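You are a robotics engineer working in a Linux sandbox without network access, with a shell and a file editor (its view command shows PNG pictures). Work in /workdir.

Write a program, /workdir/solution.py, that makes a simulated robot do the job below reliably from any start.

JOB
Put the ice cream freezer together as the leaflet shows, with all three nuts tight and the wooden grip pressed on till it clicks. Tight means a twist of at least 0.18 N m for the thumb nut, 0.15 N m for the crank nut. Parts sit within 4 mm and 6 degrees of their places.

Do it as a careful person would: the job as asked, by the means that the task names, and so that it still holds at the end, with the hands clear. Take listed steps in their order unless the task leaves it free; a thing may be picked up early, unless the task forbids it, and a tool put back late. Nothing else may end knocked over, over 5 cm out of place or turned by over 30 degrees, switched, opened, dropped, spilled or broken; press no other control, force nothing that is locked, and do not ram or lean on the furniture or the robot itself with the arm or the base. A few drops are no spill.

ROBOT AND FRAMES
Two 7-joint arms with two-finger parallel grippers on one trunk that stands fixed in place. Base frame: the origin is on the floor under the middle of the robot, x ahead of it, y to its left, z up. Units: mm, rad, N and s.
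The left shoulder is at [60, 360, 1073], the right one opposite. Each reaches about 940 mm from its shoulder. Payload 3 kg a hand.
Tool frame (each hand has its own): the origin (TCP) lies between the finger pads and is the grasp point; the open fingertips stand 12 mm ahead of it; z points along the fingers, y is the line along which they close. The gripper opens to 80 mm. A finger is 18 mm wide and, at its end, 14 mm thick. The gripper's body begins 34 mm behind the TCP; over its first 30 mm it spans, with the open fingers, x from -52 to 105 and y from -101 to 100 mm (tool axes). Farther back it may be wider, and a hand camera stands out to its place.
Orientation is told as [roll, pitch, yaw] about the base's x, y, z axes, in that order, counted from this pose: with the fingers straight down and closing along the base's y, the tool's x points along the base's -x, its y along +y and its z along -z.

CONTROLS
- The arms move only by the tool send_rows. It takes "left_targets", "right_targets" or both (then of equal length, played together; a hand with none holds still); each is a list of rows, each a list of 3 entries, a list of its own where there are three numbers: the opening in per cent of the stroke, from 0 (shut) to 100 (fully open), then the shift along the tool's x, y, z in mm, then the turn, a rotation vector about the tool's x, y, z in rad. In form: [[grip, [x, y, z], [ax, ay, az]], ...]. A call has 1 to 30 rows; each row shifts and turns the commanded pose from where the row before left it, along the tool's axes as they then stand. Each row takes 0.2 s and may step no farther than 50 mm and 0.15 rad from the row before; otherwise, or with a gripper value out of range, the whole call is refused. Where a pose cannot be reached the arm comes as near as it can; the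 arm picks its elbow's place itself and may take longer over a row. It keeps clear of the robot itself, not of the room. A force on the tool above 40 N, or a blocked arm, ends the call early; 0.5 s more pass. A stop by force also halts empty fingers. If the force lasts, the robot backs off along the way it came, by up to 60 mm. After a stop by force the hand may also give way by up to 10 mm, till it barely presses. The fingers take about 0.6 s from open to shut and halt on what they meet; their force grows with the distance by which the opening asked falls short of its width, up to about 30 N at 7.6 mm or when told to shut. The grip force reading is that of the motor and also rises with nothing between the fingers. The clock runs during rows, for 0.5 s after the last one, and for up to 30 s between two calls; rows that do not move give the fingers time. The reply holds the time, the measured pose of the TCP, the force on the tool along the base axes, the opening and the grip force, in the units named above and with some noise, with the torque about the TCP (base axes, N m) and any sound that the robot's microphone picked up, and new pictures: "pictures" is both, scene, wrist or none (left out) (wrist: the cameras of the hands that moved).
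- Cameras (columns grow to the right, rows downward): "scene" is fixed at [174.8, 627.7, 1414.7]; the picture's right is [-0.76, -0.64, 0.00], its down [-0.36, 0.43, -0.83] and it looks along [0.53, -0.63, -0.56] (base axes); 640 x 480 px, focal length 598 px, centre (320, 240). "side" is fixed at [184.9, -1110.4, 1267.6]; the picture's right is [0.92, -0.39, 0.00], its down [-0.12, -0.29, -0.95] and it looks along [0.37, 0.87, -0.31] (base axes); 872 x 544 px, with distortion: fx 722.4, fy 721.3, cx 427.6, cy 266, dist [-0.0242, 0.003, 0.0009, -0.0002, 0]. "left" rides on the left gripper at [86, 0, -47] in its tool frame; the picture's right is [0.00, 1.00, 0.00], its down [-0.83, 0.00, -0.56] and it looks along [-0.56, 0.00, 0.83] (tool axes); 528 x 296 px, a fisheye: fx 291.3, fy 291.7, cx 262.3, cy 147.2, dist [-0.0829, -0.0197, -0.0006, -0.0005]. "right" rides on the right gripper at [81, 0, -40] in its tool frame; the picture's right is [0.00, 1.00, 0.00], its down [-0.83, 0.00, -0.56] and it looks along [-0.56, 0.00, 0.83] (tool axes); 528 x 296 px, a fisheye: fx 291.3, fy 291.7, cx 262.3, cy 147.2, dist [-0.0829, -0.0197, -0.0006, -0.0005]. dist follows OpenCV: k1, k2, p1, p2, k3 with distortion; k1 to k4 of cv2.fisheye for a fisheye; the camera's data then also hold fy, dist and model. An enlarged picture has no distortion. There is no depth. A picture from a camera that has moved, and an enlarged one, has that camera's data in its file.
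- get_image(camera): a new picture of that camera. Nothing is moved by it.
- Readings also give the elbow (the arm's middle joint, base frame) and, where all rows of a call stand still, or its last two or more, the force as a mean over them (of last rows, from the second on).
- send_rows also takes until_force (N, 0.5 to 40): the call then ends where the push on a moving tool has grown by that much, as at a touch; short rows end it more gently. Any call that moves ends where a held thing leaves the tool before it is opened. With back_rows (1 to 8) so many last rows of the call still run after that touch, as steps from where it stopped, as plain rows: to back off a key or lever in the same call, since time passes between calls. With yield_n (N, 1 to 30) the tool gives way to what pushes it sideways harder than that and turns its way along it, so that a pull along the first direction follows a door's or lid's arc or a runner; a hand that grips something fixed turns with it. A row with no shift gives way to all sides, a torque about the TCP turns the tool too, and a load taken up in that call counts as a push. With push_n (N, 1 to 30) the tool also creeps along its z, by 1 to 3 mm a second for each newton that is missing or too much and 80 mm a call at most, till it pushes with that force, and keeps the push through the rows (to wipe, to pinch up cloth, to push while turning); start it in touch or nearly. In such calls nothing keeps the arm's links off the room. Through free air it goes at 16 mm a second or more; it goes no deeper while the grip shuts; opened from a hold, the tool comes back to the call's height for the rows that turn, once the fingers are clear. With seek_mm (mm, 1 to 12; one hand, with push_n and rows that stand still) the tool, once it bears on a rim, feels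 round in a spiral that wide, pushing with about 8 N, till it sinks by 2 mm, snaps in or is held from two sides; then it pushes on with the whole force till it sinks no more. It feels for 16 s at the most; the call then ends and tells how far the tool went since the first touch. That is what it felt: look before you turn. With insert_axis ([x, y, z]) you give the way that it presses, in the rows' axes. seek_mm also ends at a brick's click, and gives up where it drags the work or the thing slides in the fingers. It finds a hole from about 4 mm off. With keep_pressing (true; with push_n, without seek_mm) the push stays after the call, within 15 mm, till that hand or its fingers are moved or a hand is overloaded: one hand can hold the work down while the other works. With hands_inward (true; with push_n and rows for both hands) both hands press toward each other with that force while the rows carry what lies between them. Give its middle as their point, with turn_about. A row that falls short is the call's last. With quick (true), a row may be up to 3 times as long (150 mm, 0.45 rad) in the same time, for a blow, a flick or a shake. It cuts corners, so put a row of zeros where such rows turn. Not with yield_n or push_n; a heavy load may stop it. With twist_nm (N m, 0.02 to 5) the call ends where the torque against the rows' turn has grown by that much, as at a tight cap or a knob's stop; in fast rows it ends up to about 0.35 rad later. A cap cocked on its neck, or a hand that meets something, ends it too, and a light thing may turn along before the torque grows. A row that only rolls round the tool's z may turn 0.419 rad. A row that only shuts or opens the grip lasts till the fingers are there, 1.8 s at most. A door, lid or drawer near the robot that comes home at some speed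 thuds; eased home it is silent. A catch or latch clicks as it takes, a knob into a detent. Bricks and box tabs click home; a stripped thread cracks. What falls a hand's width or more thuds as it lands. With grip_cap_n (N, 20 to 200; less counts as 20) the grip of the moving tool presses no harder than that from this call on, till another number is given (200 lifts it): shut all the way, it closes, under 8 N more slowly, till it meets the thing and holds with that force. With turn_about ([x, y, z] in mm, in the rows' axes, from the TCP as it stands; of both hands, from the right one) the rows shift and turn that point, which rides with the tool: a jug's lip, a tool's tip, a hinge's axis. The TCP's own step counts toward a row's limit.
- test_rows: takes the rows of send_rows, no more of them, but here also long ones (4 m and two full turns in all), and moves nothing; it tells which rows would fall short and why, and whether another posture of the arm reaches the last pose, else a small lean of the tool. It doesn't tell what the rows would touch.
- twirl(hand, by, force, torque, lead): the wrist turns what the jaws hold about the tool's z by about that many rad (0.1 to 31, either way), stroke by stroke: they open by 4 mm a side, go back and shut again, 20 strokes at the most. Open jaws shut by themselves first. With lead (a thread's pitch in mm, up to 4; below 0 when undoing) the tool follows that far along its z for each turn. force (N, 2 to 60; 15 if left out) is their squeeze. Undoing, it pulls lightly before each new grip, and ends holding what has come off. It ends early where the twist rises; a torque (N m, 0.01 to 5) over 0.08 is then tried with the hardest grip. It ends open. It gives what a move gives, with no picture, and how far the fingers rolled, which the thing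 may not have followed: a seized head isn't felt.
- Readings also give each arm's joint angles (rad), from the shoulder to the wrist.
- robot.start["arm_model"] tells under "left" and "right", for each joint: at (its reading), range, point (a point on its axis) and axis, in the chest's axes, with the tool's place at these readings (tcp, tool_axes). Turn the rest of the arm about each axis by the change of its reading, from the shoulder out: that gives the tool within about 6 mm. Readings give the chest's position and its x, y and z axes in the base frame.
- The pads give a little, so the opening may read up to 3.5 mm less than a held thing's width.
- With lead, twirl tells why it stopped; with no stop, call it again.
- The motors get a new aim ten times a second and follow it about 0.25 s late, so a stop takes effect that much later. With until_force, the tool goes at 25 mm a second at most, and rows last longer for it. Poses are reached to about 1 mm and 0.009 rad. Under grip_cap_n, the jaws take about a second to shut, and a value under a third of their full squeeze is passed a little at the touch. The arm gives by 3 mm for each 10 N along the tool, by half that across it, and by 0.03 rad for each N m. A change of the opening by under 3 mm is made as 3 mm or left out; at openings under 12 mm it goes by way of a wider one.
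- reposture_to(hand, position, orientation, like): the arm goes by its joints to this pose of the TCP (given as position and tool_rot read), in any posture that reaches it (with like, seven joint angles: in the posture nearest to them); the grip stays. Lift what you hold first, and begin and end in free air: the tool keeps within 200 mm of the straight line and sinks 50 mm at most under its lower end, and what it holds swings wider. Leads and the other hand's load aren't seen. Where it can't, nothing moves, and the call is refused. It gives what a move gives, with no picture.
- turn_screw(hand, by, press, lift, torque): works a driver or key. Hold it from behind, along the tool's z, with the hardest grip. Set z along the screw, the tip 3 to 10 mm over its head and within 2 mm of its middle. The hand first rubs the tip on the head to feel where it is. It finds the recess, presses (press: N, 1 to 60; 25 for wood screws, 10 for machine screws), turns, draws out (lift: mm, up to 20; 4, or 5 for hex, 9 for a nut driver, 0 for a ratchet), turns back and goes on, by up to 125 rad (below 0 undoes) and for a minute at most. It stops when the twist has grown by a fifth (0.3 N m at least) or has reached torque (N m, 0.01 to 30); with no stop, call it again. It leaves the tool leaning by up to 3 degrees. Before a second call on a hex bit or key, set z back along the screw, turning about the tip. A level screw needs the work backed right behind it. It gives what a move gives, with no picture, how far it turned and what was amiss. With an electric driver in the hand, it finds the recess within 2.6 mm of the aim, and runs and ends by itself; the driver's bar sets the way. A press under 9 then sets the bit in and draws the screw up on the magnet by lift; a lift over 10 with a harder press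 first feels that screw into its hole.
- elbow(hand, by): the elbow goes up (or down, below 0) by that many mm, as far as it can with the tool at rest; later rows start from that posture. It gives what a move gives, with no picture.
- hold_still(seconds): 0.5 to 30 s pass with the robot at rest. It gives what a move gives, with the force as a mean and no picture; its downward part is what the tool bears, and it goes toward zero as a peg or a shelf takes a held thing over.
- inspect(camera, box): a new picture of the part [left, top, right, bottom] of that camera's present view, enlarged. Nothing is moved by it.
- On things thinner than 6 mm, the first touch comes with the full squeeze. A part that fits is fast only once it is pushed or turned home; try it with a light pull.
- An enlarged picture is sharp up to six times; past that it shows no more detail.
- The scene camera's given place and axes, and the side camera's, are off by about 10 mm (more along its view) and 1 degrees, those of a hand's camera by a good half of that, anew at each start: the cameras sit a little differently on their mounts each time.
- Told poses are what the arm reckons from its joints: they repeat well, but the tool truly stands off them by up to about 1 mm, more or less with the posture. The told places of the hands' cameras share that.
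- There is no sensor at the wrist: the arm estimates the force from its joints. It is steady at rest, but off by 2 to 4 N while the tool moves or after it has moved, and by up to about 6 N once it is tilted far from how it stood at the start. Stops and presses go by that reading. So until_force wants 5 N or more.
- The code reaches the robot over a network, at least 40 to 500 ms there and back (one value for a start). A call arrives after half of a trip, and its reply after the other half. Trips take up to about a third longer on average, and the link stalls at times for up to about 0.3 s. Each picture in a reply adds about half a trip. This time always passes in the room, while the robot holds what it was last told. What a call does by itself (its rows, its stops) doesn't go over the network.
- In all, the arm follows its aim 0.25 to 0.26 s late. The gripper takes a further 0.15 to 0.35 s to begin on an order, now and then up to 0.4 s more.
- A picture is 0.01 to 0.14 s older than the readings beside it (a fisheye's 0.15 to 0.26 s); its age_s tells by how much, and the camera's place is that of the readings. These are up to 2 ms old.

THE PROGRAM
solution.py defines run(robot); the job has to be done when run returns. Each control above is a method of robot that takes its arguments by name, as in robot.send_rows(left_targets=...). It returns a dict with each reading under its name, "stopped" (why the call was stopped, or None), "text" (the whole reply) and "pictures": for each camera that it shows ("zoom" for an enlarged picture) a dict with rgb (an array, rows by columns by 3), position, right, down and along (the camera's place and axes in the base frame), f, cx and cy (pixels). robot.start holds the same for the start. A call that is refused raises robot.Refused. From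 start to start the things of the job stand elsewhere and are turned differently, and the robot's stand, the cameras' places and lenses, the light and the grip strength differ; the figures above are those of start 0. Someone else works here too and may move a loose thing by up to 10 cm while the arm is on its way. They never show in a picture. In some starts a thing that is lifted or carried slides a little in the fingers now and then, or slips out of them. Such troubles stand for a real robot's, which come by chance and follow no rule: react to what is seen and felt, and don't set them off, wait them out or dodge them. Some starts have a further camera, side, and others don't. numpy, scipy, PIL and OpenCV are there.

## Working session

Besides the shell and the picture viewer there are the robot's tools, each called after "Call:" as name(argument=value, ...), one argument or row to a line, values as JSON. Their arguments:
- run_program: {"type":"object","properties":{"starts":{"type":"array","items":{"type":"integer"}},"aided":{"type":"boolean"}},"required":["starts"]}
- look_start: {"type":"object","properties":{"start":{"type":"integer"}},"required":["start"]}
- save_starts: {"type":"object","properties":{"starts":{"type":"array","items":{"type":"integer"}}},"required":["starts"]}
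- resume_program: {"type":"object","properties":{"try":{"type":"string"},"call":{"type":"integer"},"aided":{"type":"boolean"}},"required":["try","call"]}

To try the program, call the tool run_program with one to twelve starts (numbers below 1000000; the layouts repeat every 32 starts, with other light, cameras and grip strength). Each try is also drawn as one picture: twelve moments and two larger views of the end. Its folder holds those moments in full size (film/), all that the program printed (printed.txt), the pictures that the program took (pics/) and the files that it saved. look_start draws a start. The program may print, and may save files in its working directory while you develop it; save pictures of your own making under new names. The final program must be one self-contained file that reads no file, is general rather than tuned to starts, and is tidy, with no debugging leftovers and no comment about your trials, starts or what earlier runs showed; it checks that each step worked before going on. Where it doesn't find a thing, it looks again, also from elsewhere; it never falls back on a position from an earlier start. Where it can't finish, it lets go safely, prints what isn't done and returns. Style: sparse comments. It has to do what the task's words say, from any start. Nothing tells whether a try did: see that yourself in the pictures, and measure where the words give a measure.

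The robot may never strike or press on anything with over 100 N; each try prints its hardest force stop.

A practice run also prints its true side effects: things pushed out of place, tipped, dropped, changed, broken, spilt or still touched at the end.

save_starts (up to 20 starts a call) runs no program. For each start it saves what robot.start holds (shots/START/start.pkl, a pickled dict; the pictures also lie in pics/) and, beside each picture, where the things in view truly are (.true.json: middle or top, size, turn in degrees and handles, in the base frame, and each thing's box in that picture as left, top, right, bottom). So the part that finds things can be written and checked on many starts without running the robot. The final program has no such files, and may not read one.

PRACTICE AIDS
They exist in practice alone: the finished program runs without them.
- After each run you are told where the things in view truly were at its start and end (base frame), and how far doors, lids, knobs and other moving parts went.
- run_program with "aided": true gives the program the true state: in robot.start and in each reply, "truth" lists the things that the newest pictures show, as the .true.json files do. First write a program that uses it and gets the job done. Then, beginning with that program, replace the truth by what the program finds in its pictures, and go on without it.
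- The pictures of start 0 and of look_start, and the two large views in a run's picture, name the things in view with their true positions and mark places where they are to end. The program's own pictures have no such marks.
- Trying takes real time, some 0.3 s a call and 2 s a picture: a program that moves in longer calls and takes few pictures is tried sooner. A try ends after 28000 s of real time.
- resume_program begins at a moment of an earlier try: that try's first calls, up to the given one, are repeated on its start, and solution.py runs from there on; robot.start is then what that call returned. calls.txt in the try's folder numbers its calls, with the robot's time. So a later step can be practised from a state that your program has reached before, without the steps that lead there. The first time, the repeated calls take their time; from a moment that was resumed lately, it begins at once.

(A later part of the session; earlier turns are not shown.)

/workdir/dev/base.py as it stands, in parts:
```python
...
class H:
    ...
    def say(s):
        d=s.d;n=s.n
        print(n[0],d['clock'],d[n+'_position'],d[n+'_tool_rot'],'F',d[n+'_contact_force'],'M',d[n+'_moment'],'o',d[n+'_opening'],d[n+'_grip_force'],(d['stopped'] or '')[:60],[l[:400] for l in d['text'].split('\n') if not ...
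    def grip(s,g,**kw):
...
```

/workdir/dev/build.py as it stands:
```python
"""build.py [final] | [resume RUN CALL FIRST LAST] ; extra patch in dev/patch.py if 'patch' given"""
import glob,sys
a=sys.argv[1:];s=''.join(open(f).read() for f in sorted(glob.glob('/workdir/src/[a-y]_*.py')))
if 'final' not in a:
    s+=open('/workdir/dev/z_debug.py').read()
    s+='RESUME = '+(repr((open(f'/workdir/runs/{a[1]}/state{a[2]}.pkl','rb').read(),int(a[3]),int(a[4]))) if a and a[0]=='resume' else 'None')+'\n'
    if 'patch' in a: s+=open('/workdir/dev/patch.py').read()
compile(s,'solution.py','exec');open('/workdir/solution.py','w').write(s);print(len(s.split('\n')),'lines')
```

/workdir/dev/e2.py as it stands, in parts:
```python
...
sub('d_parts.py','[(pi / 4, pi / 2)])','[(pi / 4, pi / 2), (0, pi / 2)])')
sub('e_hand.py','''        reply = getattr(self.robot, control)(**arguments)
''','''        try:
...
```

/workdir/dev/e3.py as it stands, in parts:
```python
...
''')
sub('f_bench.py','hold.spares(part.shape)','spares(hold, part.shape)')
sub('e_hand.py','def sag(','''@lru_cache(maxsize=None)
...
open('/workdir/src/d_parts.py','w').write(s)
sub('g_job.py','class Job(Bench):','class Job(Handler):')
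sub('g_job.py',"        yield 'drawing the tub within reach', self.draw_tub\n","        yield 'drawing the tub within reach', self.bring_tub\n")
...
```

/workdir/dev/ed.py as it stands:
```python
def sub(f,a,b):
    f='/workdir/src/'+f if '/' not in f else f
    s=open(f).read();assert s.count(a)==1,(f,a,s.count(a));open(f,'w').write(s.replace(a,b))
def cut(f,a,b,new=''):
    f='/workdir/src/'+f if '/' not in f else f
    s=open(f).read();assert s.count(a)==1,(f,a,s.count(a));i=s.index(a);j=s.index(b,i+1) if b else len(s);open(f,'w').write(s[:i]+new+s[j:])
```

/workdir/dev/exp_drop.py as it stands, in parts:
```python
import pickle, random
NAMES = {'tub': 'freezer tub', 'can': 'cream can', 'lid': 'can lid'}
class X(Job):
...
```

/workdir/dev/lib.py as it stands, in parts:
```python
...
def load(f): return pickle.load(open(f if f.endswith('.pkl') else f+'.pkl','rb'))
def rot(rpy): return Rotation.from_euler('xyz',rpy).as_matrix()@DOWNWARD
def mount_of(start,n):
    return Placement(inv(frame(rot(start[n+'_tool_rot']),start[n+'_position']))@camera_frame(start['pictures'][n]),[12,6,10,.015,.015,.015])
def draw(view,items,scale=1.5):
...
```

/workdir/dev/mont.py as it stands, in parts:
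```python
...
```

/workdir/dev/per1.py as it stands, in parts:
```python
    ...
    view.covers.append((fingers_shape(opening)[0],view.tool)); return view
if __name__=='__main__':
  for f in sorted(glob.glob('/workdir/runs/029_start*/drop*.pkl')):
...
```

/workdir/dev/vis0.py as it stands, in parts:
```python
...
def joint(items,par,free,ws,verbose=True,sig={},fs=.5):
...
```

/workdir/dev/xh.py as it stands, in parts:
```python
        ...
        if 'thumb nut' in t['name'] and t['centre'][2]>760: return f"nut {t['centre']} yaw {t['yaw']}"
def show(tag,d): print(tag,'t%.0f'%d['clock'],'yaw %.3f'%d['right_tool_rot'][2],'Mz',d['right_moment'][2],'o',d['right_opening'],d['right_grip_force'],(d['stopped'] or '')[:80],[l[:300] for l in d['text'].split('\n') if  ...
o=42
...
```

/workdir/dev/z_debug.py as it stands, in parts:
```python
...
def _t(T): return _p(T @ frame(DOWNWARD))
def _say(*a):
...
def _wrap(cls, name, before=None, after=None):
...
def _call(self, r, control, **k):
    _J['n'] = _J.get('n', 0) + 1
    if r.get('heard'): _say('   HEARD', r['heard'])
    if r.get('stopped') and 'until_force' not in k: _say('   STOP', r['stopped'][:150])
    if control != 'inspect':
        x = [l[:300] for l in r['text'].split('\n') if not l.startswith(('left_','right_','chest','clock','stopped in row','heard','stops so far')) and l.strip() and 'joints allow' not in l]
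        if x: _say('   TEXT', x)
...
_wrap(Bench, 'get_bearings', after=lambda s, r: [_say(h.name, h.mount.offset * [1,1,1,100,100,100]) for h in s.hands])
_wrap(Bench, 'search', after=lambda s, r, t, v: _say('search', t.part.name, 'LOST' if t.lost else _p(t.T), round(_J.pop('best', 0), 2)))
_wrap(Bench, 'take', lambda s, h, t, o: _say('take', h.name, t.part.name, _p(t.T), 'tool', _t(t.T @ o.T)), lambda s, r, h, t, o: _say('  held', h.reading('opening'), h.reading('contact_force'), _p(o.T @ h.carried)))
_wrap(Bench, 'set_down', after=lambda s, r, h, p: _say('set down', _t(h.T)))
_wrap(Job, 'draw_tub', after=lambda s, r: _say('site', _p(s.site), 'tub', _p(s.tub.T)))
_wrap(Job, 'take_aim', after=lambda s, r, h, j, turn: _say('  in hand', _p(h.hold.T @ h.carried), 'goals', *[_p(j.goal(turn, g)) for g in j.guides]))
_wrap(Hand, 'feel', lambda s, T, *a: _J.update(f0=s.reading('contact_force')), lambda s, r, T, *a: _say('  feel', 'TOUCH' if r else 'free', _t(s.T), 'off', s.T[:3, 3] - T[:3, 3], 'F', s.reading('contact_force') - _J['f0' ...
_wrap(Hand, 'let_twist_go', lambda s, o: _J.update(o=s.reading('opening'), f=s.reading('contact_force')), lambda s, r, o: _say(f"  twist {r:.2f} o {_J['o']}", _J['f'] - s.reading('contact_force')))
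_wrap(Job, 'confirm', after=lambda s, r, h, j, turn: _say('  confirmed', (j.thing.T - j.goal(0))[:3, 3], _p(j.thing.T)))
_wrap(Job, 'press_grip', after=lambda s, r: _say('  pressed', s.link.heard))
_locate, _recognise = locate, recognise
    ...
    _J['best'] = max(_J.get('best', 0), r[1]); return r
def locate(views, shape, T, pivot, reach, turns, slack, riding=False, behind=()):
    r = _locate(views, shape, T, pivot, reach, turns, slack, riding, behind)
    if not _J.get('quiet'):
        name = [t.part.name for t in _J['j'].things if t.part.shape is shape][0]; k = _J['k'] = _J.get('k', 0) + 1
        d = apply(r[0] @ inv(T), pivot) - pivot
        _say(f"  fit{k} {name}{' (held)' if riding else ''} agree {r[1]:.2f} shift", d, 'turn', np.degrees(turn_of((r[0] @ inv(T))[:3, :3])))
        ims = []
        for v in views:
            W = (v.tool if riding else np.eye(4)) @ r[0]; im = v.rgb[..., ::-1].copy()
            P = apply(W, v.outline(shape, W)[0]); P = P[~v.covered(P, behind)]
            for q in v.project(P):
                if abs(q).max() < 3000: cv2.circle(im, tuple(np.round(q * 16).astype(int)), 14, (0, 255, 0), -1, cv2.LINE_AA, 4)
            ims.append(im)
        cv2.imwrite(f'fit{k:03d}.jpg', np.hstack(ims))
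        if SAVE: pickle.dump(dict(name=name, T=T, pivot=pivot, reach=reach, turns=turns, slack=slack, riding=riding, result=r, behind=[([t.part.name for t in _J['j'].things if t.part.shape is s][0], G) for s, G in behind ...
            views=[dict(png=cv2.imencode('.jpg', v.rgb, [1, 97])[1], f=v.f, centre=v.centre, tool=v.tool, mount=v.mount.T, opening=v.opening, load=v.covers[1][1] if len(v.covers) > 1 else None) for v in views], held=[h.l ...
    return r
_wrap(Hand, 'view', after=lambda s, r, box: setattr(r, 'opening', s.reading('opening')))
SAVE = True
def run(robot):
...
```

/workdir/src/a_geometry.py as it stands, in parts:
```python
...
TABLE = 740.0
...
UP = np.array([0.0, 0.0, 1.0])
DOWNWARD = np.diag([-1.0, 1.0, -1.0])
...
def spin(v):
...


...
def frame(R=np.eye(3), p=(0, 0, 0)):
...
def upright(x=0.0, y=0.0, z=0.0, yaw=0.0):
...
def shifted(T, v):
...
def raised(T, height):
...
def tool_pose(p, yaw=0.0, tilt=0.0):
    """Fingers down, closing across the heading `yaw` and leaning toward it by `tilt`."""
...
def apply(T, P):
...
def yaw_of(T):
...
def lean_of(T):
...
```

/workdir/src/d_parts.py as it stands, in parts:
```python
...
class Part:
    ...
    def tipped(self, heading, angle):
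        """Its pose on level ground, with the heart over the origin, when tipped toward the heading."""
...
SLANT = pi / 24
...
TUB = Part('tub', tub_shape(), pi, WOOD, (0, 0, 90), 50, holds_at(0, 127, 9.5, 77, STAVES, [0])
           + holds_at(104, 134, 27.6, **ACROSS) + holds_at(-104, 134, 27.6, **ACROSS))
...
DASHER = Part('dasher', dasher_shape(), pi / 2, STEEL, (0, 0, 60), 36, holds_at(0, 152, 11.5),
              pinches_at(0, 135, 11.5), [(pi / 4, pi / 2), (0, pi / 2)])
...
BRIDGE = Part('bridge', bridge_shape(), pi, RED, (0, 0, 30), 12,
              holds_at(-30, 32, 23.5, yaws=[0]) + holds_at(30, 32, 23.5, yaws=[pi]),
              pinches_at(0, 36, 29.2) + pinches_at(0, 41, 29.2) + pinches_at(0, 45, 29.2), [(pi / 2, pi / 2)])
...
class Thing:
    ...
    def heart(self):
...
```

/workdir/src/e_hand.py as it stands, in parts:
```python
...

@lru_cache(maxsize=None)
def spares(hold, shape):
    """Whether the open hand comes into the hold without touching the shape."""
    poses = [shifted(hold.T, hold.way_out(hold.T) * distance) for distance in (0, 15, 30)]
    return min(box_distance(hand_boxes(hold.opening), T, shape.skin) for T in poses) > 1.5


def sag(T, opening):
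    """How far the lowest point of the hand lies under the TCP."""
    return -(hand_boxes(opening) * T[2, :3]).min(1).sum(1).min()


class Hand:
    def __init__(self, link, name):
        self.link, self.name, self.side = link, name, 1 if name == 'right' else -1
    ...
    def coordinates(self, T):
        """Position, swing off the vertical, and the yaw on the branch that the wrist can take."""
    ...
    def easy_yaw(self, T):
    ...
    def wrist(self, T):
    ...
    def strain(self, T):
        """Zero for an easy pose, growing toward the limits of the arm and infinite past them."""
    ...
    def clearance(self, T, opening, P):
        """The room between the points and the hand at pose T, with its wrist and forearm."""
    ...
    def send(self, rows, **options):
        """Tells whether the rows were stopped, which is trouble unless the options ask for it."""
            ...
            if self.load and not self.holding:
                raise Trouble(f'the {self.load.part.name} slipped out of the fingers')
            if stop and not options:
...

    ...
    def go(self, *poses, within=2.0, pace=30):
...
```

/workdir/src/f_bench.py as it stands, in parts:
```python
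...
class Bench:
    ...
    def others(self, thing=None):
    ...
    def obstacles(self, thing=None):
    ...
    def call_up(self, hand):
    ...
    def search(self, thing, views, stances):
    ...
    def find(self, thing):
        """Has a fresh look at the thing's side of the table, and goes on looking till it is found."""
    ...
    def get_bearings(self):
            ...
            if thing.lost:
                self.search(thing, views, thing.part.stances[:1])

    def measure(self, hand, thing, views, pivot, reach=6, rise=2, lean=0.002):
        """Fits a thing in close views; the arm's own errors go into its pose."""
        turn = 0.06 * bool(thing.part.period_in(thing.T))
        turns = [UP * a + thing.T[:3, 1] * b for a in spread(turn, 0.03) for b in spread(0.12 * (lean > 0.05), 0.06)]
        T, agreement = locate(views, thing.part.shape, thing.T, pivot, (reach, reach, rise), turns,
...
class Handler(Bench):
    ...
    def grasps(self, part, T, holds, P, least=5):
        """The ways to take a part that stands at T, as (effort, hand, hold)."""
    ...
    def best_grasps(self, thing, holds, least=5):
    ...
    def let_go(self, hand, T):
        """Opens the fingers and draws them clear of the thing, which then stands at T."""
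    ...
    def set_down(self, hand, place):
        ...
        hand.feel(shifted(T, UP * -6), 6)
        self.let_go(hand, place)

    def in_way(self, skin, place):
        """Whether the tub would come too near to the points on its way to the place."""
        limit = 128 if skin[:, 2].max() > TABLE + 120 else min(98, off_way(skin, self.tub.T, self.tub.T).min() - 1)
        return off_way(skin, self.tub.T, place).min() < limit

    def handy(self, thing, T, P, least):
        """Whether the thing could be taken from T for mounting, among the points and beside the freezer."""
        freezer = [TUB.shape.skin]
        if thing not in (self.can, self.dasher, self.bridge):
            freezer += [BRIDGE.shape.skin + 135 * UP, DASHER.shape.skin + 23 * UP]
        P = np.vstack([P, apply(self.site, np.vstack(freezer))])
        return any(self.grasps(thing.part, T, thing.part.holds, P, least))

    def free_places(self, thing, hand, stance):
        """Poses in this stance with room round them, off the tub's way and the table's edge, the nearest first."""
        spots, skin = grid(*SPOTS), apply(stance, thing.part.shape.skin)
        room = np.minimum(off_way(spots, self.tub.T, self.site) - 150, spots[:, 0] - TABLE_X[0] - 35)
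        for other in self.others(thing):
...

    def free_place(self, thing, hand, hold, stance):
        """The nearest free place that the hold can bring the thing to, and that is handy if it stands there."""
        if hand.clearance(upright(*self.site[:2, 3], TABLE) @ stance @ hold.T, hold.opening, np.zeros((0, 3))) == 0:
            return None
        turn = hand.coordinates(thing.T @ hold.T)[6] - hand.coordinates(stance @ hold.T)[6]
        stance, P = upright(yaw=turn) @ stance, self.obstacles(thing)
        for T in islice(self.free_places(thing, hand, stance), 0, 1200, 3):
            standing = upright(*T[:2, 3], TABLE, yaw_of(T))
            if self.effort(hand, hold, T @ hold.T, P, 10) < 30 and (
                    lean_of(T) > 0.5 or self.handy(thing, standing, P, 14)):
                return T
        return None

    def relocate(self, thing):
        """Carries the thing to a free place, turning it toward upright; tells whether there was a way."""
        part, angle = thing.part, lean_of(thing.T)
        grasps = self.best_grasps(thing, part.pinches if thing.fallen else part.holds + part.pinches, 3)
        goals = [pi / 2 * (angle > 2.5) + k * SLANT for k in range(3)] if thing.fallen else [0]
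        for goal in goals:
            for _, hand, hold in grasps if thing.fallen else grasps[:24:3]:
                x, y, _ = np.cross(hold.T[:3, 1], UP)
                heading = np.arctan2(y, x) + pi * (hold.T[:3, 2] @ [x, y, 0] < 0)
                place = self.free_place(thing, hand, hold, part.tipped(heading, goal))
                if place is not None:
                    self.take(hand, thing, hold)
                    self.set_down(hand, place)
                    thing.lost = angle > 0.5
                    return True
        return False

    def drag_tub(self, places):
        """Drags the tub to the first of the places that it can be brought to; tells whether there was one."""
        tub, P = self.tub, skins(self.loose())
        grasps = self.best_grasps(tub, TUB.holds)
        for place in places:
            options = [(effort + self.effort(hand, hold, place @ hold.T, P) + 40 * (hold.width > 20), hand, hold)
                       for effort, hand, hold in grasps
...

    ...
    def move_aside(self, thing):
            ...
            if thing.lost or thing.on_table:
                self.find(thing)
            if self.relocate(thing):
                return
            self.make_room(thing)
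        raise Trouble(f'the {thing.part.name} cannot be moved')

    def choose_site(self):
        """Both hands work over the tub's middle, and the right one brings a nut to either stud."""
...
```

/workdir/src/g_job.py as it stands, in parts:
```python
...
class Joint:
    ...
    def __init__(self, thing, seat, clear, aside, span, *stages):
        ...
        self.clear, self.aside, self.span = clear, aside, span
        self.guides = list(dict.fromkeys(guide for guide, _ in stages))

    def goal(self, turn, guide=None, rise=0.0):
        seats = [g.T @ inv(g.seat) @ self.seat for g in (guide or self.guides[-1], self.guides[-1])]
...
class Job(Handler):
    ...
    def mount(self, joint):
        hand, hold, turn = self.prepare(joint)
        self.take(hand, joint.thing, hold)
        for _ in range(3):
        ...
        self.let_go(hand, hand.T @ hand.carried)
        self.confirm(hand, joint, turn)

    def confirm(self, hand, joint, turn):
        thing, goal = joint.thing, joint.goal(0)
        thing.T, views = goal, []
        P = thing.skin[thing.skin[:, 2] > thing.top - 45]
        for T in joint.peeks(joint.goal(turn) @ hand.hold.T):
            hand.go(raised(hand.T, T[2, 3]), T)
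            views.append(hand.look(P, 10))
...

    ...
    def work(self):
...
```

```bash
cd /workdir/dev; cat > e4.py <<'EOF'
from ed import *
sub('e_hand.py','def sag(','''@lru_cache(maxsize=None)
def righted(hold, part, upside_down):
    """The stance that the hold can turn a fallen part to: upright or nearly, or first on its side."""
    x, y, _ = np.cross(hold.T[:3, 1], UP)
    heading = np.arctan2(y, x) + pi * (hold.T[:3, 2] @ [x, y, 0] < 0)
    for k in range(3):
        stance = part.tipped(heading, pi / 2 * upside_down + k * SLANT)
        T = stance @ hold.T
        if T[2, 3] - sag(T, hold.opening) > 1.5 and lean_of(T) > pi - 1.1:
            return stance
    return None


def sag(''')
cut('f_bench.py','    def handy(','    def free_places(','''    def handy(self, thing, T, P, least):
        """Whether the thing could be taken from T to be mounted or righted, among the points and beside the freezer."""
        part, freezer = thing.part, [TUB.shape.skin]
        if thing not in (self.can, self.dasher, self.bridge):
            freezer += [BRIDGE.shape.skin + 135 * UP, DASHER.shape.skin + 23 * UP]
        if lean_of(T) > 0.5:
            holds = [hold for hold in part.pinches if righted(hold, part, lean_of(T) > 2.5) is not None]
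        else:
            holds, T = part.holds, upright(*T[:2, 3], TABLE, yaw_of(T))
        return any(self.grasps(part, T, holds, np.vstack([P, apply(self.site, np.vstack(freezer))]), least))

''')
cut('f_bench.py','    def free_place(','    def drag_tub(','''    def free_place(self, thing, hand, hold, stance):
        """The nearest place that is free and handy, and that the hold can bring the thing to."""
        turn = hand.coordinates(thing.T @ hold.T)[6] - hand.coordinates(stance @ hold.T)[6]
        P = self.obstacles(thing)
        for T in islice(self.free_places(thing, hand, upright(yaw=turn) @ stance), 0, 1500, 5):
            if self.effort(hand, hold, T @ hold.T, P, 10) < 30 and self.handy(thing, T, P, 14):
                return T
        return None

    def moves(self, thing):
        """Ways to carry the thing off, as hand, hold and the stance to set it down in, the best first."""
        part = thing.part
        if thing.fallen:
            stances = [(effort, hand, hold, righted(hold, part, lean_of(thing.T) > 2.5))
                       for effort, hand, hold in self.best_grasps(thing, part.pinches, 3)]
            stances = [option for option in stances if option[3] is not None]
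            for option in sorted(stances, key=lambda option: option[0] + 150 * lean_of(option[3]))[:8]:
                yield option[1:]
        stance = min(part.stances, key=lambda stance: norm(stance[2, :3] - thing.T[2, :3]))
        for holds in (part.holds, part.pinches):
            for _, hand, hold in self.best_grasps(thing, holds, 3)[:12:3]:
                yield hand, hold, stance

    def relocate(self, thing):
        """Carries the thing to a free place; tells whether there was a way."""
        fallen = thing.fallen
        for hand, hold, stance in self.moves(thing):
            place = self.free_place(thing, hand, hold, stance)
            if place is not None:
                self.take(hand, thing, hold)
                self.set_down(hand, place)
                thing.lost = fallen
                return True
        return False

''')
sub('f_bench.py','''                self.let_go(hand, place)
                return True
''','''                self.let_go(hand, place)
                tub.lost = True
                self.find(tub)
                return True
''')
sub('f_bench.py','''                self.search(thing, views, thing.part.stances[:1])
''','''                self.search(thing, views, thing.part.stances[:1])
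        for thing in self.things:
            if thing.lost:
                with suppress(Trouble):
                    self.find(thing)
''')
sub('g_job.py','''                try:
                    self.find(thing)
                except Trouble:
                    if thing.T is None:
                        raise
                    thing.T, thing.lost = joint.goal(0), False
''','''                self.find(thing)
''')
sub('g_job.py','''        hand, hold, turn = self.prepare(joint)
''','''        try:
            joint.way = hand, hold, turn = self.prepare(joint)
        except Trouble:
            if not (joint.way and joint.thing.lost):
                raise
            # It may have slipped onto its seat.
            self.confirm(joint)
            return
''')
sub('g_job.py','''        self.confirm(hand, joint, turn)
''','''        self.confirm(joint)
''')
sub('g_job.py','''    def confirm(self, hand, joint, turn):
        thing, goal = joint.thing, joint.goal(0)
''','''    def confirm(self, joint):
        thing, goal, (hand, hold, turn) = joint.thing, joint.goal(0), joint.way
        self.call_up(hand)
''')
sub('g_job.py','''joint.goal(turn) @ hand.hold.T):
            hand.go(raised(hand.T, T[2, 3]), T)''','''joint.goal(turn) @ hold.T):
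            hand.go(raised(hand.T, T[2, 3]), T)''')
sub('g_job.py','''        self.guides = list(dict.fromkeys(guide for guide, _ in stages))
''','''        self.guides = list(dict.fromkeys(guide for guide, _ in stages))
        self.way = None
''')
EOF
python3 e4.py; python3 build.py final
cat > fake.py <<'EOF'
"""Kinematic harness: fake.py first last step [drop] [move]"""
from lib import *
import json,random
NAMES={'tub':'freezer tub','can':'cream can','lid':'can lid'}
def truth(k):
    t={}
    for f in glob.glob(f'/workdir/shots/{k}/pics/*.true.json'):
        for x in json.load(open(f))['things']: t[(x['name'],round(x['centre'][0]),round(x['centre'][1]))]=x
    return list(t.values())
class Fake:
    class Refused(Exception): pass
    def __init__(s,k):
        s.start=load(f'/workdir/shots/{k}/start.pkl'); s.T={n:frame(rot(s.start[n+'_tool_rot']),s.start[n+'_position']) for n in('left','right')}
        s.open={'left':80,'right':80}; s.rows=0; s.hits=Counter(); s.carry=0
    def reply(s,stop=None):
        d={'stopped':stop}
        for n,T in s.T.items():
            d[n+'_position']=T[:3,3].copy(); d[n+'_tool_rot']=Rotation.from_matrix(T[:3,:3]@DOWNWARD).as_euler('xyz'); d[n+'_opening']=s.open[n]; d[n+'_contact_force']=[0,0,getattr(s,'f',0)]
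        return d
    def send_rows(s,left_targets=None,right_targets=None,until_force=None):
        n,rows=('left',left_targets) if left_targets else ('right',right_targets); j=s.job; h=getattr(j,n)
        assert len(rows)<=30
        for g,v,w in rows:
            assert norm(v)<=50 and (norm(w)<=.15 or norm(w[:2])<1e-6 and abs(w[2])<.419) and 0<=g<=100,(g,v,w)
            G=s.T[n]@frame(spin(w),v); s.rows+=1
            if until_force and h.load and apply(G@h.carried,h.load.part.shape.skin)[:,2].min()<TABLE-.5: return s.reply('touch')
            s.T[n]=G
            s.open[n]=g*.8 if g>0 else (h.hold.width if h.hold and not s.__dict__.get('slipped') else 0)
            if h.strain(G)==np.inf:
                st=norm(h.wrist(G)-h.shoulder); tw=abs(h.coordinates(G)[6]-h.easy_yaw(G))
                if st>720 or tw>2.8: s.hits[f'{s.step}: reach {"stretch" if st>720 else "twist"}']+=1
            if 'tighten' in s.step or 'press' in s.step or 'setting' in s.step: continue
            for t in j.others():
                if h.load is j.tub and t.seat is not None: continue
                if h.clearance(G,s.open[n],t.skin)<.7 and t is not s.target: s.hits[f'{s.step}: hand-{t.part.name}']+=1
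                if h.load and not until_force and norm((t.heart-G[:3,3])[:2])<300 and cKDTree(t.skin).query(apply(G@h.carried,h.load.part.shape.skin))[0].min()<1.5 and not s.inserting: s.hits[f'{s.step}: {h.load.part.name}-{t.part.name}']+=1
            if h.load and h.load is not j.tub:
                s.carry+=1
                if s.drop and not s.inserting and G[2,3]>TABLE+150 and s.step.startswith('mounting') and h.load is j.things[s.drop[0]]:
                    s.pending[h.load]=s.dropped(h.load); s.drop=None; s.open[n]=0; s.slipped=True; return s.reply('left the tool')
        s.f=getattr(s,'f',0)+(10 if 'press' in s.step else 0)
        return s.reply()
    def dropped(s,t):
        j=s.job;r=s.rng
        while True:
            st=r.choice(t.part.stances) if r.random()<.7 else t.part.stances[0]
            a=np.arctan2(*(t.T-j.tub.T)[1::-1,3])+r.gauss(0,.6); d=r.uniform(88,130) if r.random()<.6 else r.uniform(130,300)
            T=upright(*(j.tub.T[:2,3]+d*np.array([np.cos(a),np.sin(a)])),TABLE,r.uniform(-pi,pi))@st; S=apply(T,t.part.shape.skin)
            if S[:,0].min()>540 and cKDTree(j.obstacles(t)).query(S)[0].min()>4 and norm(S[:,:2]-j.tub.T[:2,3],axis=1).min()>76:
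                s.log.append(f'DROP {t.part.name} lean{np.degrees(lean_of(T)):.0f} d{d:.0f} at {T[:2,3].round()}'); return T
    def hold_still(s,seconds): return s.reply()
    def twirl(s,**k): return s.reply('the twist at the wrist rose to the torque asked for')
class Dummy:
    covers=[]; tool=np.eye(4)
Hand.look=lambda *a:Dummy(); Hand.view=lambda *a:Dummy()
def locate(views,shape,T,*a,**k): return T,1.
def best_stance(views,part,spot,others): return [t for t in R.job.things if t.part is part and norm(t.heart-spot)<1][0].T,1.
class J(Job):
    def get_bearings(s):
        for h in s.hands: h.go(tool_pose((h.T[0,3],-h.side*230,1080)))
        ts=truth(R.k)
        for t in s.things:
            x=[x for x in ts if x['name']==NAMES.get(t.part.name,t.part.name)][0]; ts.remove(x)
            T=upright(*x['centre'][:2],TABLE,np.radians(x['yaw']))
            s.place(t,T@upright(-39) if t is s.crank else T)
        if 'move' in sys.argv:
            for t in R.rng.sample(s.things[1:],3):
                for _ in range(200):
                    a=R.rng.uniform(-pi,pi); T=shifted(t.T,R.rng.uniform(40,100)*np.array([np.cos(a),np.sin(a),0])); S=apply(T,t.part.shape.skin)
                    if S[:,0].min()>550 and t.heart[0]+T[0,3]-t.T[0,3]<940 and cKDTree(s.obstacles(t)[:,:2]).query(S[:,:2])[0].min()>12 and norm(S[:,:2]-s.tub.T[:2,3],axis=1).min()>90: t.T=T;break
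    def review(s,view):
        R.slipped=False;R.looks+=1
        for t in s.things:
            if t in R.pending: t.T=R.pending.pop(t); t.lost=True
            if t.lost:
                if t is not s.tub:
                    l=lean_of(t.T)
                    if .01<l<.5: t.T=upright(*t.T[:2,3],TABLE,yaw_of(t.T))
                    elif 1.6<l<2:
                        ax=np.cross(t.T[:3,2],UP); G=frame(spin(ax/norm(ax)*(l-pi/2))@t.T[:3,:3]); 
                        t.T=upright(*t.T[:2,3],TABLE,np.arctan2(G[1,2],G[0,2]))@t.part.stances[1]
                    t.doubtful=len(t.part.stances)>1
                t.lost=False
    def attempt(s,name,step): R.step=name; return super().attempt(name,step)
    def take(s,h,t,o):
        R.target=t; T=t.T@o.T
        if not R.mounting: R.log.append(f'{h.name[0]}:{t.part.name}'+(f'({np.degrees(pi-lean_of(T)):.0f})' if lean_of(T)<3.1 else '')+('[ear]' if t is s.tub and o.width>20 else ''))
        R.mounting=False; super().take(h,t,o)
    def prepare(s,j): r=super().prepare(j); R.mounting=True; return r
    def set_down(s,h,p):
        z=[];go=h.go;h.go=lambda *P,**k:(z.append(max(T[2,3] for T in P)-h.T[2,3]),go(*P,**k));t=h.load;d=norm(apply(p,t.part.heart)[:2]-t.heart[:2]); super().set_down(h,p);del h.go
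        R.log[-1]+=f' up{z[0]:.0f} d{d:.0f}'+(f' lean{np.degrees(lean_of(p)):.0f} tilt{np.degrees(pi-lean_of(p@h.hold.T)):.0f}' if lean_of(p)>.01 or h.hold.pinch else '')
    def insert(s,*a):
        R.inserting=True; r=super().insert(*a); R.inserting=False; return r
_p=print
def print(*a,**k): R.log.append('!'+' '.join(map(str,a))[:110])
if __name__=='__main__':
  for k in range(*map(int,sys.argv[1:4])):
    R=Fake(k%32); R.k=k%32; R.rng=random.Random(k); R.log=[]; R.pending={}; R.mounting=R.inserting=False; R.target=None; R.looks=0; R.step=''
    R.drop=[R.rng.choice([1,3,4,4,5,5,6,6,7,8,9,9])] if 'drop' in sys.argv else None
    t0=time.process_time(); j=R.job=J(R); j.work()
    _p(k,'%.0fs'%(time.process_time()-t0),'rows',R.rows,'carry',R.carry,'; '.join(l for l in R.log if 'slipped out' not in l),dict(R.hits) or '',flush=True)
EOF
export OMP_NUM_THREADS=1 OPENBLAS_NUM_THREADS=1; (timeout 570 python3 fake.py 0 16 1 > /tmp/p0 2>&1 & timeout 570 python3 fake.py 16 32 1 > /tmp/p1 2>&1; wait); cat /tmp/p0 /tmp/p1 | cut -c1-330
```

```text
1603 lines
Traceback (most recent call last):
  File "/workdir/dev/fake.py", line 101, in <module>
    t0=time.process_time(); j=R.job=J(R); j.work()
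                                          ~~~~~~^^
  File "/workdir/src/g_job.py", line 273, in work
    if not self.attempt(name, step):
           ~~~~~~~~~~~~^^^^^^^^^^^^
  File "/workdir/dev/fake.py", line 84, in attempt
    def attempt(s,name,step): R.step=name; return super().attempt(name,step)
                                                  ~~~~~~~~~~~~~~~^^^^^^^^^^^
  File "/workdir/src/g_job.py", line 289, in attempt
    step()
    ~~~~^^
  File "/workdir/src/f_bench.py", line 389, in bring_tub
    self.relocate(thing)
    ~~~~~~~~~~~~~^^^^^^^
  File "/workdir/src/f_bench.py", line 317, in relocate
    self.take(hand, thing, hold)
    ~~~~~~~~~^^^^^^^^^^^^^^^^^^^
  File "/workdir/dev/fake.py", line 88, in take
    R.mounting=False; super().take(h,t,o)
                      ~~~~~~~~~~~~^^^^^^^
  File "/workdir/src/f_bench.py", line 228, in take
    self.measure(hand, thing, views, thing.heart, reach)
    ~~~~~~~~~~~~^^^^^^^^^^^^^^^^^^^^^^^^^^^^^^^^^^^^^^^^
  File "/workdir/src/f_bench.py", line 177, in measure
    T, agreement = locate(views, thing.part.shape, thing.T, pivot, (reach, reach, rise), turns,
                   ~~~~~~^^^^^^^^^^^^^^^^^^^^^^^^^^^^^^^^^^^^^^^^^^^^^^^^^^^^^^^^^^^^^^^^^^^^^^
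  File "/workdir/src/c_vision.py", line 183, in locate
    scale = max(view.scale(apply(parent, pivot)) for view, parent in zip(views, parents))
  File "/workdir/src/c_vision.py", line 183, in <genexpr>
    scale = max(view.scale(apply(parent, pivot)) for view, parent in zip(views, parents))
                ^^^^^^^^^^
AttributeError: 'Dummy' object has no attribute 'scale'
Traceback (most recent call last):
  File "/workdir/dev/fake.py", line 101, in <module>
    t0=time.process_time(); j=R.job=J(R); j.work()
                                          ~~~~~~^^
  File "/workdir/src/g_job.py", line 273, in work
    if not self.attempt(name, step):
           ~~~~~~~~~~~~^^^^^^^^^^^^
  File "/workdir/dev/fake.py", line 84, in attempt
    def attempt(s,name,step): R.step=name; return super().attempt(name,step)
                                                  ~~~~~~~~~~~~~~~^^^^^^^^^^^
  File "/workdir/src/g_job.py", line 289, in attempt
    step()
    ~~~~^^
  File "/workdir/src/f_bench.py", line 386, in bring_tub
    self.move_aside(thing)
    ~~~~~~~~~~~~~~~^^^^^^^
  File "/workdir/src/f_bench.py", line 361, in move_aside
    if self.relocate(thing):
       ~~~~~~~~~~~~~^^^^^^^
  File "/workdir/src/f_bench.py", line 317, in relocate
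    self.take(hand, thing, hold)
    ~~~~~~~~~^^^^^^^^^^^^^^^^^^^
  File "/workdir/dev/fake.py", line 88, in take
    R.mounting=False; super().take(h,t,o)
                      ~~~~~~~~~~~~^^^^^^^
  File "/workdir/src/f_bench.py", line 228, in take
    self.measure(hand, thing, views, thing.heart, reach)
    ~~~~~~~~~~~~^^^^^^^^^^^^^^^^^^^^^^^^^^^^^^^^^^^^^^^^
  File "/workdir/src/f_bench.py", line 177, in measure
    T, agreement = locate(views, thing.part.shape, thing.T, pivot, (reach, reach, rise), turns,
                   ~~~~~~^^^^^^^^^^^^^^^^^^^^^^^^^^^^^^^^^^^^^^^^^^^^^^^^^^^^^^^^^^^^^^^^^^^^^^
  File "/workdir/src/c_vision.py", line 183, in locate
    scale = max(view.scale(apply(parent, pivot)) for view, parent in zip(views, parents))
  File "/workdir/src/c_vision.py", line 183, in <genexpr>
    scale = max(view.scale(apply(parent, pivot)) for view, parent in zip(views, parents))
                ^^^^^^^^^^
AttributeError: 'Dummy' object has no attribute 'scale'
```

```bash
cd /workdir/dev; sed -i "s|^from lib import \*$|exec(open('/workdir/dev/lib.py').read())|" fake.py; export OMP_NUM_THREADS=1 OPENBLAS_NUM_THREADS=1; (timeout 570 python3 fake.py 0 16 1 > /tmp/p0 2>&1 & timeout 570 python3 fake.py 16 32 1 > /tmp/p1 2>&1; wait); cat /tmp/p0 /tmp/p1 | cut -c1-330 | tail -40
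```

```text
0 51s rows 3413 carry 322 r:thumb nut; !While drawing the tub within reach: the fingers missed the thumb nut.; r:thumb nut up12 d38; l:tub; !While drawing the tub within reach: the fingers missed the tub.; l:tub; !While mounting the can: the fingers missed the can.; !While mounting the dasher: the fingers missed the dasher.; !Wh
1 49s rows 3611 carry 388 l:thumb nut; !While drawing the tub within reach: the fingers missed the thumb nut.; l:thumb nut up162 d415; r:thumb nut; !While drawing the tub within reach: the fingers missed the thumb nut.; r:thumb nut up12 d43; l:tub; !While drawing the tub within reach: the fingers missed the tub.; l:tub; !While m
2 50s rows 3648 carry 368 l:thumb nut; !While drawing the tub within reach: the fingers missed the thumb nut.; l:thumb nut up207 d440; l:thumb nut up12 d21; l:tub; !While drawing the tub within reach: the fingers missed the tub.; l:tub; !While mounting the can: the fingers missed the can.; !While mounting the dasher: the fingers
3 46s rows 3760 carry 411 l:dasher; !While drawing the tub within reach: the fingers missed the dasher.; l:dasher up12 d66; r:bridge(15); !While drawing the tub within reach: the fingers missed the bridge.; r:bridge(8) up12 d107 lean0 tilt8; r:thumb nut; !While drawing the tub within reach: the fingers missed the thumb nut.; r:t
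4 45s rows 3492 carry 347 r:thumb nut(15); !While drawing the tub within reach: the fingers missed the thumb nut.; r:thumb nut(15) up27 d115 lean0 tilt15; l:tub; !While drawing the tub within reach: the fingers missed the tub.; r:tub; !While drawing the tub within reach: the fingers missed the tub.; l:tub; !While mounting the ca
5 52s rows 3699 carry 359 r:crank arm; !While drawing the tub within reach: the fingers missed the crank arm.; r:crank arm up12 d22 lean0 tilt0; r:thumb nut; !While drawing the tub within reach: the fingers missed the thumb nut.; r:thumb nut up12 d10; l:tub; !While drawing the tub within reach: the fingers missed the tub.; r:tub
6 54s rows 3250 carry 320 r:crank arm; !While drawing the tub within reach: the fingers missed the crank arm.; r:crank arm up12 d19; r:thumb nut; !While drawing the tub within reach: the fingers missed the thumb nut.; l:thumb nut; !While drawing the tub within reach: the fingers missed the thumb nut.; l:thumb nut up207 d358; l:t
7 48s rows 3474 carry 370 r:thumb nut(15); !While drawing the tub within reach: the fingers missed the thumb nut.; r:thumb nut(22) up27 d102 lean0 tilt22; l:tub; !While drawing the tub within reach: the fingers missed the tub.; r:tub; !While drawing the tub within reach: the fingers missed the tub.; r:tub; !While mounting the ca
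8 50s rows 4032 carry 398 r:bridge(45); !While drawing the tub within reach: the fingers missed the bridge.; r:bridge(45) up12 d158 lean0 tilt45; r:crank arm; !While drawing the tub within reach: the fingers missed the crank arm.; r:crank arm up72 d215; r:thumb nut; !While drawing the tub within reach: the fingers missed the thu
9 55s rows 3656 carry 380 l:thumb nut; !While drawing the tub within reach: the fingers missed the thumb nut.; l:thumb nut up207 d425; r:thumb nut; !While drawing the tub within reach: the fingers missed the thumb nut.; r:thumb nut up12 d15; l:tub; !While drawing the tub within reach: the fingers missed the tub.; l:tub; !While m
16 49s rows 3116 carry 321 l:dasher; !While drawing the tub within reach: the fingers missed the dasher.; l:dasher up12 d62; r:thumb nut; !While drawing the tub within reach: the fingers missed the thumb nut.; l:thumb nut; !While drawing the tub within reach: the fingers missed the thumb nut.; l:thumb nut up207 d373; l:tub; !Whi
17 37s rows 3375 carry 366 r:crank arm; !While drawing the tub within reach: the fingers missed the crank arm.; r:crank arm up12 d98; l:tub; !While drawing the tub within reach: the fingers missed the tub.; l:tub; !While mounting the can: the fingers missed the can.; !While mounting the dasher: the fingers missed the dasher.; !W
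18 37s rows 3702 carry 382 r:crank arm; !While drawing the tub within reach: the fingers missed the crank arm.; r:crank arm up12 d58; r:thumb nut; !While drawing the tub within reach: the fingers missed the thumb nut.; l:thumb nut; !While drawing the tub within reach: the fingers missed the thumb nut.; l:thumb nut up162 d399; l:
19 56s rows 3705 carry 365 r:bridge(45); !While drawing the tub within reach: the fingers missed the bridge.; r:bridge(45) up27 d153 lean0 tilt45; r:thumb nut(15); !While drawing the tub within reach: the fingers missed the thumb nut.; r:thumb nut(15) up27 d84 lean0 tilt15; l:tub; !While drawing the tub within reach: the fingers
20 50s rows 3664 carry 364 l:thumb nut; !While drawing the tub within reach: the fingers missed the thumb nut.; l:thumb nut up12 d37; l:tub; !While drawing the tub within reach: the fingers missed the tub.; l:tub; !While mounting the can: the fingers missed the can.; !While mounting the dasher: the fingers missed the dasher.; !W
21 41s rows 3528 carry 368 r:thumb nut(22); !While drawing the tub within reach: the fingers missed the thumb nut.; r:thumb nut(22) up42 d190 lean0 tilt22; r:tub; !While drawing the tub within reach: the fingers missed the tub.; l:tub; !While drawing the tub within reach: the fingers missed the tub.; l:tub; !While mounting the c
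22 44s rows 3375 carry 349 l:thumb nut; !While drawing the tub within reach: the fingers missed the thumb nut.; r:thumb nut; !While drawing the tub within reach: the fingers missed the thumb nut.; r:thumb nut up12 d77; l:tub; !While drawing the tub within reach: the fingers missed the tub.; l:tub; !While mounting the can: the fi
23 62s rows 3751 carry 421 r:bridge(15); !While drawing the tub within reach: the fingers missed the bridge.; r:bridge(23) up72 d106 lean0 tilt23; r:thumb nut(22); !While drawing the tub within reach: the fingers missed the thumb nut.; r:thumb nut(22) up147 d189 lean0 tilt22; l:tub; !While drawing the tub within reach: the finge
24 47s rows 3576 carry 391 r:bridge(37); !While drawing the tub within reach: the fingers missed the bridge.; r:bridge(45) up27 d182 lean0 tilt45; r:tub; !While drawing the tub within reach: the fingers missed the tub.; l:tub; !While drawing the tub within reach: the fingers missed the tub.; l:tub; !While mounting the can: the f
25 51s rows 3307 carry 351 r:thumb nut; !While drawing the tub within reach: the fingers missed the thumb nut.; r:thumb nut up12 d88; l:tub; !While drawing the tub within reach: the fingers missed the tub.; l:tub; !While mounting the can: the fingers missed the can.; !While mounting the dasher: the fingers missed the dasher.; !W
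26 57s rows 3718 carry 370 r:bridge(15); !While drawing the tub within reach: the fingers missed the bridge.; r:bridge(15) up12 d112 lean0 tilt15; r:thumb nut; !While drawing the tub within reach: the fingers missed the thumb nut.; l:thumb nut; !While drawing the tub within reach: the fingers missed the thumb nut.; r:thumb nut u
```

```bash
cd /workdir/dev; cat > e5.py <<'EOF'
from ed import *
cut('f_bench.py','    def moves(','    def drag_tub(','''    def moves(self, thing):
        """Lists of ways to carry the thing off, as (effort, hand, hold, stance to end in); the better kinds first."""
        part = thing.part
        if thing.fallen:
            grasps = self.best_grasps(thing, part.pinches, 3)
            stances = [righted(hold, part, lean_of(thing.T) > 2.5) for _, _, hold in grasps]
            yield [(effort + 150 * lean_of(stance), hand, hold, stance)
                   for (effort, hand, hold), stance in zip(grasps, stances) if stance is not None]
        stance = min(part.stances, key=lambda stance: norm(stance[2, :3] - thing.T[2, :3]))
        for holds in (part.holds, part.pinches):
            yield [(*grasp, stance) for grasp in self.best_grasps(thing, holds, 3)]

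    def relocate(self, thing):
        """Carries the thing to a free place; tells whether there was a way."""
        fallen = thing.fallen
        for moves in self.moves(thing):
            options = []
            for hand in self.hands:
                own = sorted((move for move in moves if move[1] is hand), key=lambda move: move[0])
                for effort, _, hold, stance in own[:2] + own[2:12:4]:
                    place = self.free_place(thing, hand, hold, stance)
                    if place is not None:
                        options.append((effort + 0.2 * norm((place - thing.T)[:2, 3]), hand, hold, place))
            if options:
                _, hand, hold, place = min(options, key=lambda option: option[0])
                self.take(hand, thing, hold)
                self.set_down(hand, place)
                thing.lost = fallen
                return True
        return False

''')
sub('/workdir/dev/fake.py',"R.target=t; T=t.T@o.T","R.target=t; T=t.T@o.T; h.hold=o")
EOF
python3 e5.py; export OMP_NUM_THREADS=1 OPENBLAS_NUM_THREADS=1; python3 -m cProfile -s cumtime fake.py 8 9 1 | cut -c1-200 | head -50
```

```text
8 53s rows 3075 carry 385 r:bridge(45) up12 d158 lean0 tilt45; r:crank arm up72 d215; r:thumb nut up12 d112; l:tub 
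         20573728 function calls (20495597 primitive calls) in 57.774 seconds

   Ordered by: cumulative time

   ncalls  tottime  percall  cumtime  percall filename:lineno(function)
    386/1    0.007    0.000   57.776   57.776 {built-in method builtins.exec}
        1    0.000    0.000   57.776   57.776 fake.py:1(<module>)
        1    0.000    0.000   56.085   56.085 g_job.py:270(work)
       16    0.000    0.000   56.026    3.502 fake.py:84(attempt)
       16    0.000    0.000   56.026    3.502 g_job.py:282(attempt)
        9    0.000    0.000   34.818    3.869 g_job.py:88(mount)
    26254    3.290    0.000   31.977    0.001 e_hand.py:107(clearance)
     6929    0.386    0.000   28.403    0.004 f_bench.py:193(effort)
        9    0.000    0.000   26.490    2.943 fake.py:89(prepare)
        9    0.000    0.000   26.490    2.943 g_job.py:75(prepare)
        9    0.066    0.007   24.688    2.743 g_job.py:57(plan)
       10    0.000    0.000   19.190    1.919 f_bench.py:384(bring_tub)
    32147    6.587    0.000   15.306    0.000 e_hand.py:35(box_distance)
        3    0.000    0.000   15.077    5.026 f_bench.py:309(relocate)
      498    0.062    0.000   14.875    0.030 f_bench.py:201(grasps)
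    27848    0.243    0.000   13.228    0.000 e_hand.py:99(strain)
      342    0.004    0.000   12.304    0.036 e_hand.py:121(send)
      355    0.003    0.000   12.300    0.035 e_hand.py:13(call)
      352    1.077    0.003   12.289    0.035 fake.py:20(send_rows)
      184    0.004    0.000   10.870    0.059 e_hand.py:152(go)
       63    0.002    0.000   10.759    0.171 f_bench.py:55(travel)
   238754    2.903    0.000   10.670    0.000 _linalg.py:2623(norm)
   134497    3.244    0.000   10.535    0.000 numeric.py:1556(cross)
    54102    0.941    0.000   10.265    0.000 e_hand.py:93(wrist)
403582/351577    0.287    0.000    9.116    0.000 {built-in method builtins.sorted}
       13    0.009    0.001    8.949    0.688 f_bench.py:288(free_place)
       14    0.000    0.000    8.874    0.634 f_bench.py:212(best_grasps)
   454899    8.327    0.000    8.327    0.000 {method 'reduce' of 'numpy.ufunc' objects}
    28968    0.526    0.000    7.542    0.000 e_hand.py:83(coordinates)
   403491    1.768    0.000    6.598    0.000 numeric.py:1482(moveaxis)
       49    0.003    0.000    6.020    0.123 f_bench.py:262(handy)
      169    0.000    0.000    6.007    0.036 {built-in method builtins.any}
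    32279    1.451    0.000    5.454    0.000 a_geometry.py:27(turn_of)
    53114    2.547    0.000    5.021    0.000 a_geometry.py:74(off_line)
    50275    0.050    0.000    4.574    0.000 {built-in method builtins.min}
        7    0.000    0.000    4.426    0.632 f_bench.py:297(moves)
       13    0.000    0.000    4.268    0.328 fake.py:85(take)
       13    0.005    0.000    4.268    0.328 f_bench.py:216(take)
   806990    2.581    0.000    4.022    0.000 numeric.py:1420(normalize_axis_tuple)
56286/44800    0.037    0.000    4.014    0.000 {built-in method builtins.max}
    12747    0.013    0.000    3.981    0.000 g_job.py:68(<genexpr>)
       15    0.000    0.000    3.325    0.222 f_bench.py:129(find)
     1972    0.029    0.000    3.300    0.002 e_hand.py:41(spares)
        9    0.001    0.000    3.241    0.360 g_job.py:121(take_aim)
```

```bash
cd /workdir/dev; cat > e6.py <<'EOF'
from ed import *
f='/workdir/dev/z_debug.py'
sub(f,"lambda s, r, t, v: _say('search'","lambda s, r, t, v, st: _say('search'")
sub(f,"_wrap(Bench, 'take',","_wrap(Handler, 'take',")
sub(f,"_wrap(Bench, 'set_down', after=lambda s, r, h, p: _say('set down', _t(h.T)))","_wrap(Handler, 'set_down', after=lambda s, r, h, p: _say('set down', _p(p)))\n_wrap(Bench, 'study', after=lambda s, r, t: _say('studied', t.part.name, 'LOST' if t.lost else _p(t.T)))\n_wrap(Handler, 'make_room', lambda s, t: _say('make room', t.part.name))")
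sub(f,"_wrap(Job, 'draw_tub', after=lambda s, r: _say('site', _p(s.site), 'tub', _p(s.tub.T)))","_wrap(Handler, 'drag_tub', after=lambda s, r, p: _say('dragged', r, 'site', _p(s.site), 'tub', _p(s.tub.T)))")
cut(f,"_wrap(Hand, 'let_twist_go'","_wrap(Job, 'press_grip'","""_wrap(Hand, 'bears', after=lambda s, r, t: _say('  bears', t, r, _t(s.T)))
_wrap(Job, 'confirm', after=lambda s, r, j: _say('  confirmed', (j.thing.T - j.goal(0))[:3, 3], _p(j.thing.T)))
""")
sub(f,"riding=False, behind=()):\n    r = _locate(views, shape, T, pivot, reach, turns, slack, riding, behind)","riding=False, behind=(), **kw):\n    r = _locate(views, shape, T, pivot, reach, turns, slack, riding, behind, **kw)")
sub(f,"if r.get('stopped') and 'until_force' not in k:","if r.get('stopped') and 'until_force' not in k and control != 'twirl':")
sub(f,"SAVE = True","SAVE = False")
EOF
python3 e6.py; python3 build.py; export OMP_NUM_THREADS=1 OPENBLAS_NUM_THREADS=1; (timeout 570 python3 fake.py 0 16 1 > /tmp/p0 2>&1 & timeout 570 python3 fake.py 16 32 1 > /tmp/p1 2>&1; wait); cat /tmp/p0 /tmp/p1 | cut -c1-330 | tail -40
```

```text
1695 lines
0 38s rows 2769 carry 321 r:thumb nut up12 d38; l:tub 
1 40s rows 2827 carry 375 r:thumb nut up12 d35; r:thumb nut up12 d22; l:tub 
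2 38s rows 2956 carry 363 l:thumb nut up207 d440; r:thumb nut up12 d15; l:tub; r:crank arm up12 d11 
3 38s rows 2989 carry 399 l:dasher up12 d66; r:bridge(15) up12 d107 lean0 tilt15; r:thumb nut up12 d24; l:tub 
4 40s rows 2748 carry 354 r:thumb nut(15) up27 d115 lean0 tilt15; l:tub 
5 36s rows 2832 carry 359 r:crank arm up12 d22 lean0 tilt0; r:thumb nut up12 d10; l:tub 
6 38s rows 2854 carry 350 r:crank arm up12 d19; r:thumb nut up42 d199; l:tub 
7 34s rows 2783 carry 372 r:thumb nut(15) up12 d102 lean0 tilt15; l:tub 
8 36s rows 3075 carry 385 r:bridge(45) up12 d158 lean0 tilt45; r:crank arm up72 d215; r:thumb nut up12 d112; l:tub 
9 33s rows 2913 carry 363 l:thumb nut up117 d94; r:thumb nut up12 d31; l:tub 
10 29s rows 2748 carry 363 r:bridge(15) up12 d105 lean0 tilt15; l:tub 
11 35s rows 2939 carry 386 l:dasher up12 d62; r:bridge(8) up72 d94 lean0 tilt8; r:crank arm up57 d213; l:tub 
12 37s rows 2881 carry 375 r:crank arm up12 d47; r:thumb nut up12 d82; l:tub 
13 40s rows 2918 carry 385 r:bridge(15) up72 d82 lean0 tilt15; r:crank arm up102 d207; r:thumb nut up12 d109; l:tub 
16 34s rows 2884 carry 336 l:dasher up12 d62; r:thumb nut up117 d203; l:tub 
17 27s rows 2738 carry 346 r:crank arm up12 d98; l:tub 
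18 30s rows 2839 carry 352 r:crank arm up12 d58; r:thumb nut up12 d114; l:tub 
19 49s rows 2893 carry 363 r:bridge(45) up12 d162 lean0 tilt45; r:thumb nut(15) up132 d84 lean0 tilt15; l:tub 
20 41s rows 2875 carry 362 l:thumb nut up12 d37; l:tub; r:bridge(22) up57 d112 lean0 tilt22 
21 29s rows 2731 carry 333 r:thumb nut(22) up42 d190 lean0 tilt22; r:tub 
22 31s rows 2744 carry 331 l:thumb nut up12 d58; l:tub 
23 39s rows 2858 carry 380 r:bridge(15) up72 d106 lean0 tilt15; r:thumb nut(22) up72 d189 lean0 tilt22; l:tub 
24 28s rows 2793 carry 361 r:bridge(37) up27 d182 lean0 tilt37; r:tub 
25 36s rows 2754 carry 351 r:thumb nut up12 d88; l:tub 
26 37s rows 2851 carry 349 r:bridge(15) up12 d112 lean0 tilt15; r:thumb nut up42 d167; l:tub 
27 46s rows 3152 carry 431 l:dasher up12 d98; r:bridge(38) up72 d155 lean0 tilt38; r:crank arm up12 d78 lean0 tilt0; r:thumb nut up12 d62; l:thumb nut up12 d69; l:tub 
28 34s rows 2886 carry 367 r:bridge(15) up12 d141 lean0 tilt15; r:thumb nut(22) up42 d193 lean0 tilt22; l:tub 
29 34s rows 2867 carry 343 r:crank arm up12 d4; r:thumb nut up42 d223; l:tub 
30 33s rows 2779 carry 360 r:thumb nut up42 d131; r:tub 
```

```bash
cd /workdir/dev; cat > /tmp/t.py <<'EOF'
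import sys; sys.argv=['x']
src=open('/workdir/dev/fake.py').read().split("if __name__")[0]; exec(src)
for k in (3,10,11,13,14,15,20,23,24,26,27,28):
    R=Fake(k); R.k=k; R.log=[]; R.pending={}; R.mounting=R.inserting=False; R.target=None; R.looks=0; R.step='';R.drop=None
    j=R.job=J(R); j.get_bearings(); j.site=j.choose_site(); b=j.bridge; P=apply(j.site,TUB.shape.skin)
    out=[]
    for h in BRIDGE.holds:
        T=b.T@h.T; hand=j.right
        if hand.strain(T)<np.inf: out.append((round(np.degrees(pi-lean_of(T))),round(hand.strain(T),1),round(hand.strain(shifted(T,120*UP)),1),round(min(hand.clearance(shifted(T,UP*r),h.opening,P) for r in (0,30,70,120))),round(hand.clearance(T,h.opening,P[:0])),spares(h,BRIDGE.shape)))
    _p(k,b.T[:2,3].round(),round(np.degrees(yaw_of(b.T))),'site',j.site[:2,3],'inway',j.in_way(b.skin,j.site),'handy',j.handy(b,b.T,P[:0],10),[tuple(map(float,o)) for o in out])
EOF
python3 /tmp/t.py
```

```text
3 [ 856. -276.] -79 site [690.  20.] inway False handy False []
10 [ 870. -277.] -89 site [680. -10.] inway False handy False []
11 [ 843. -250.] -86 site [700. -20.] inway False handy False []
13 [ 870. -286.] -73 site [690.  10.] inway False handy False []
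14 [ 947. -247.] -59 site [680.  30.] inway False handy False []
15 [ 918. -258.] -55 site [700. -10.] inway False handy False []
20 [ 893. -242.] -122 site [660.  50.] inway False handy True [(32.0, 7.0, 2.1, 30.0, 30.0, 1.0)]
23 [ 885. -252.] -97 site [660.  10.] inway False handy False []
24 [ 919. -201.] -89 site [670.  20.] inway False handy False []
26 [ 882. -296.] -83 site [680.  30.] inway False handy False []
27 [ 926. -240.] -92 site [680.  20.] inway False handy False []
28 [ 874. -232.] -85 site [680.  30.] inway False handy False []
```

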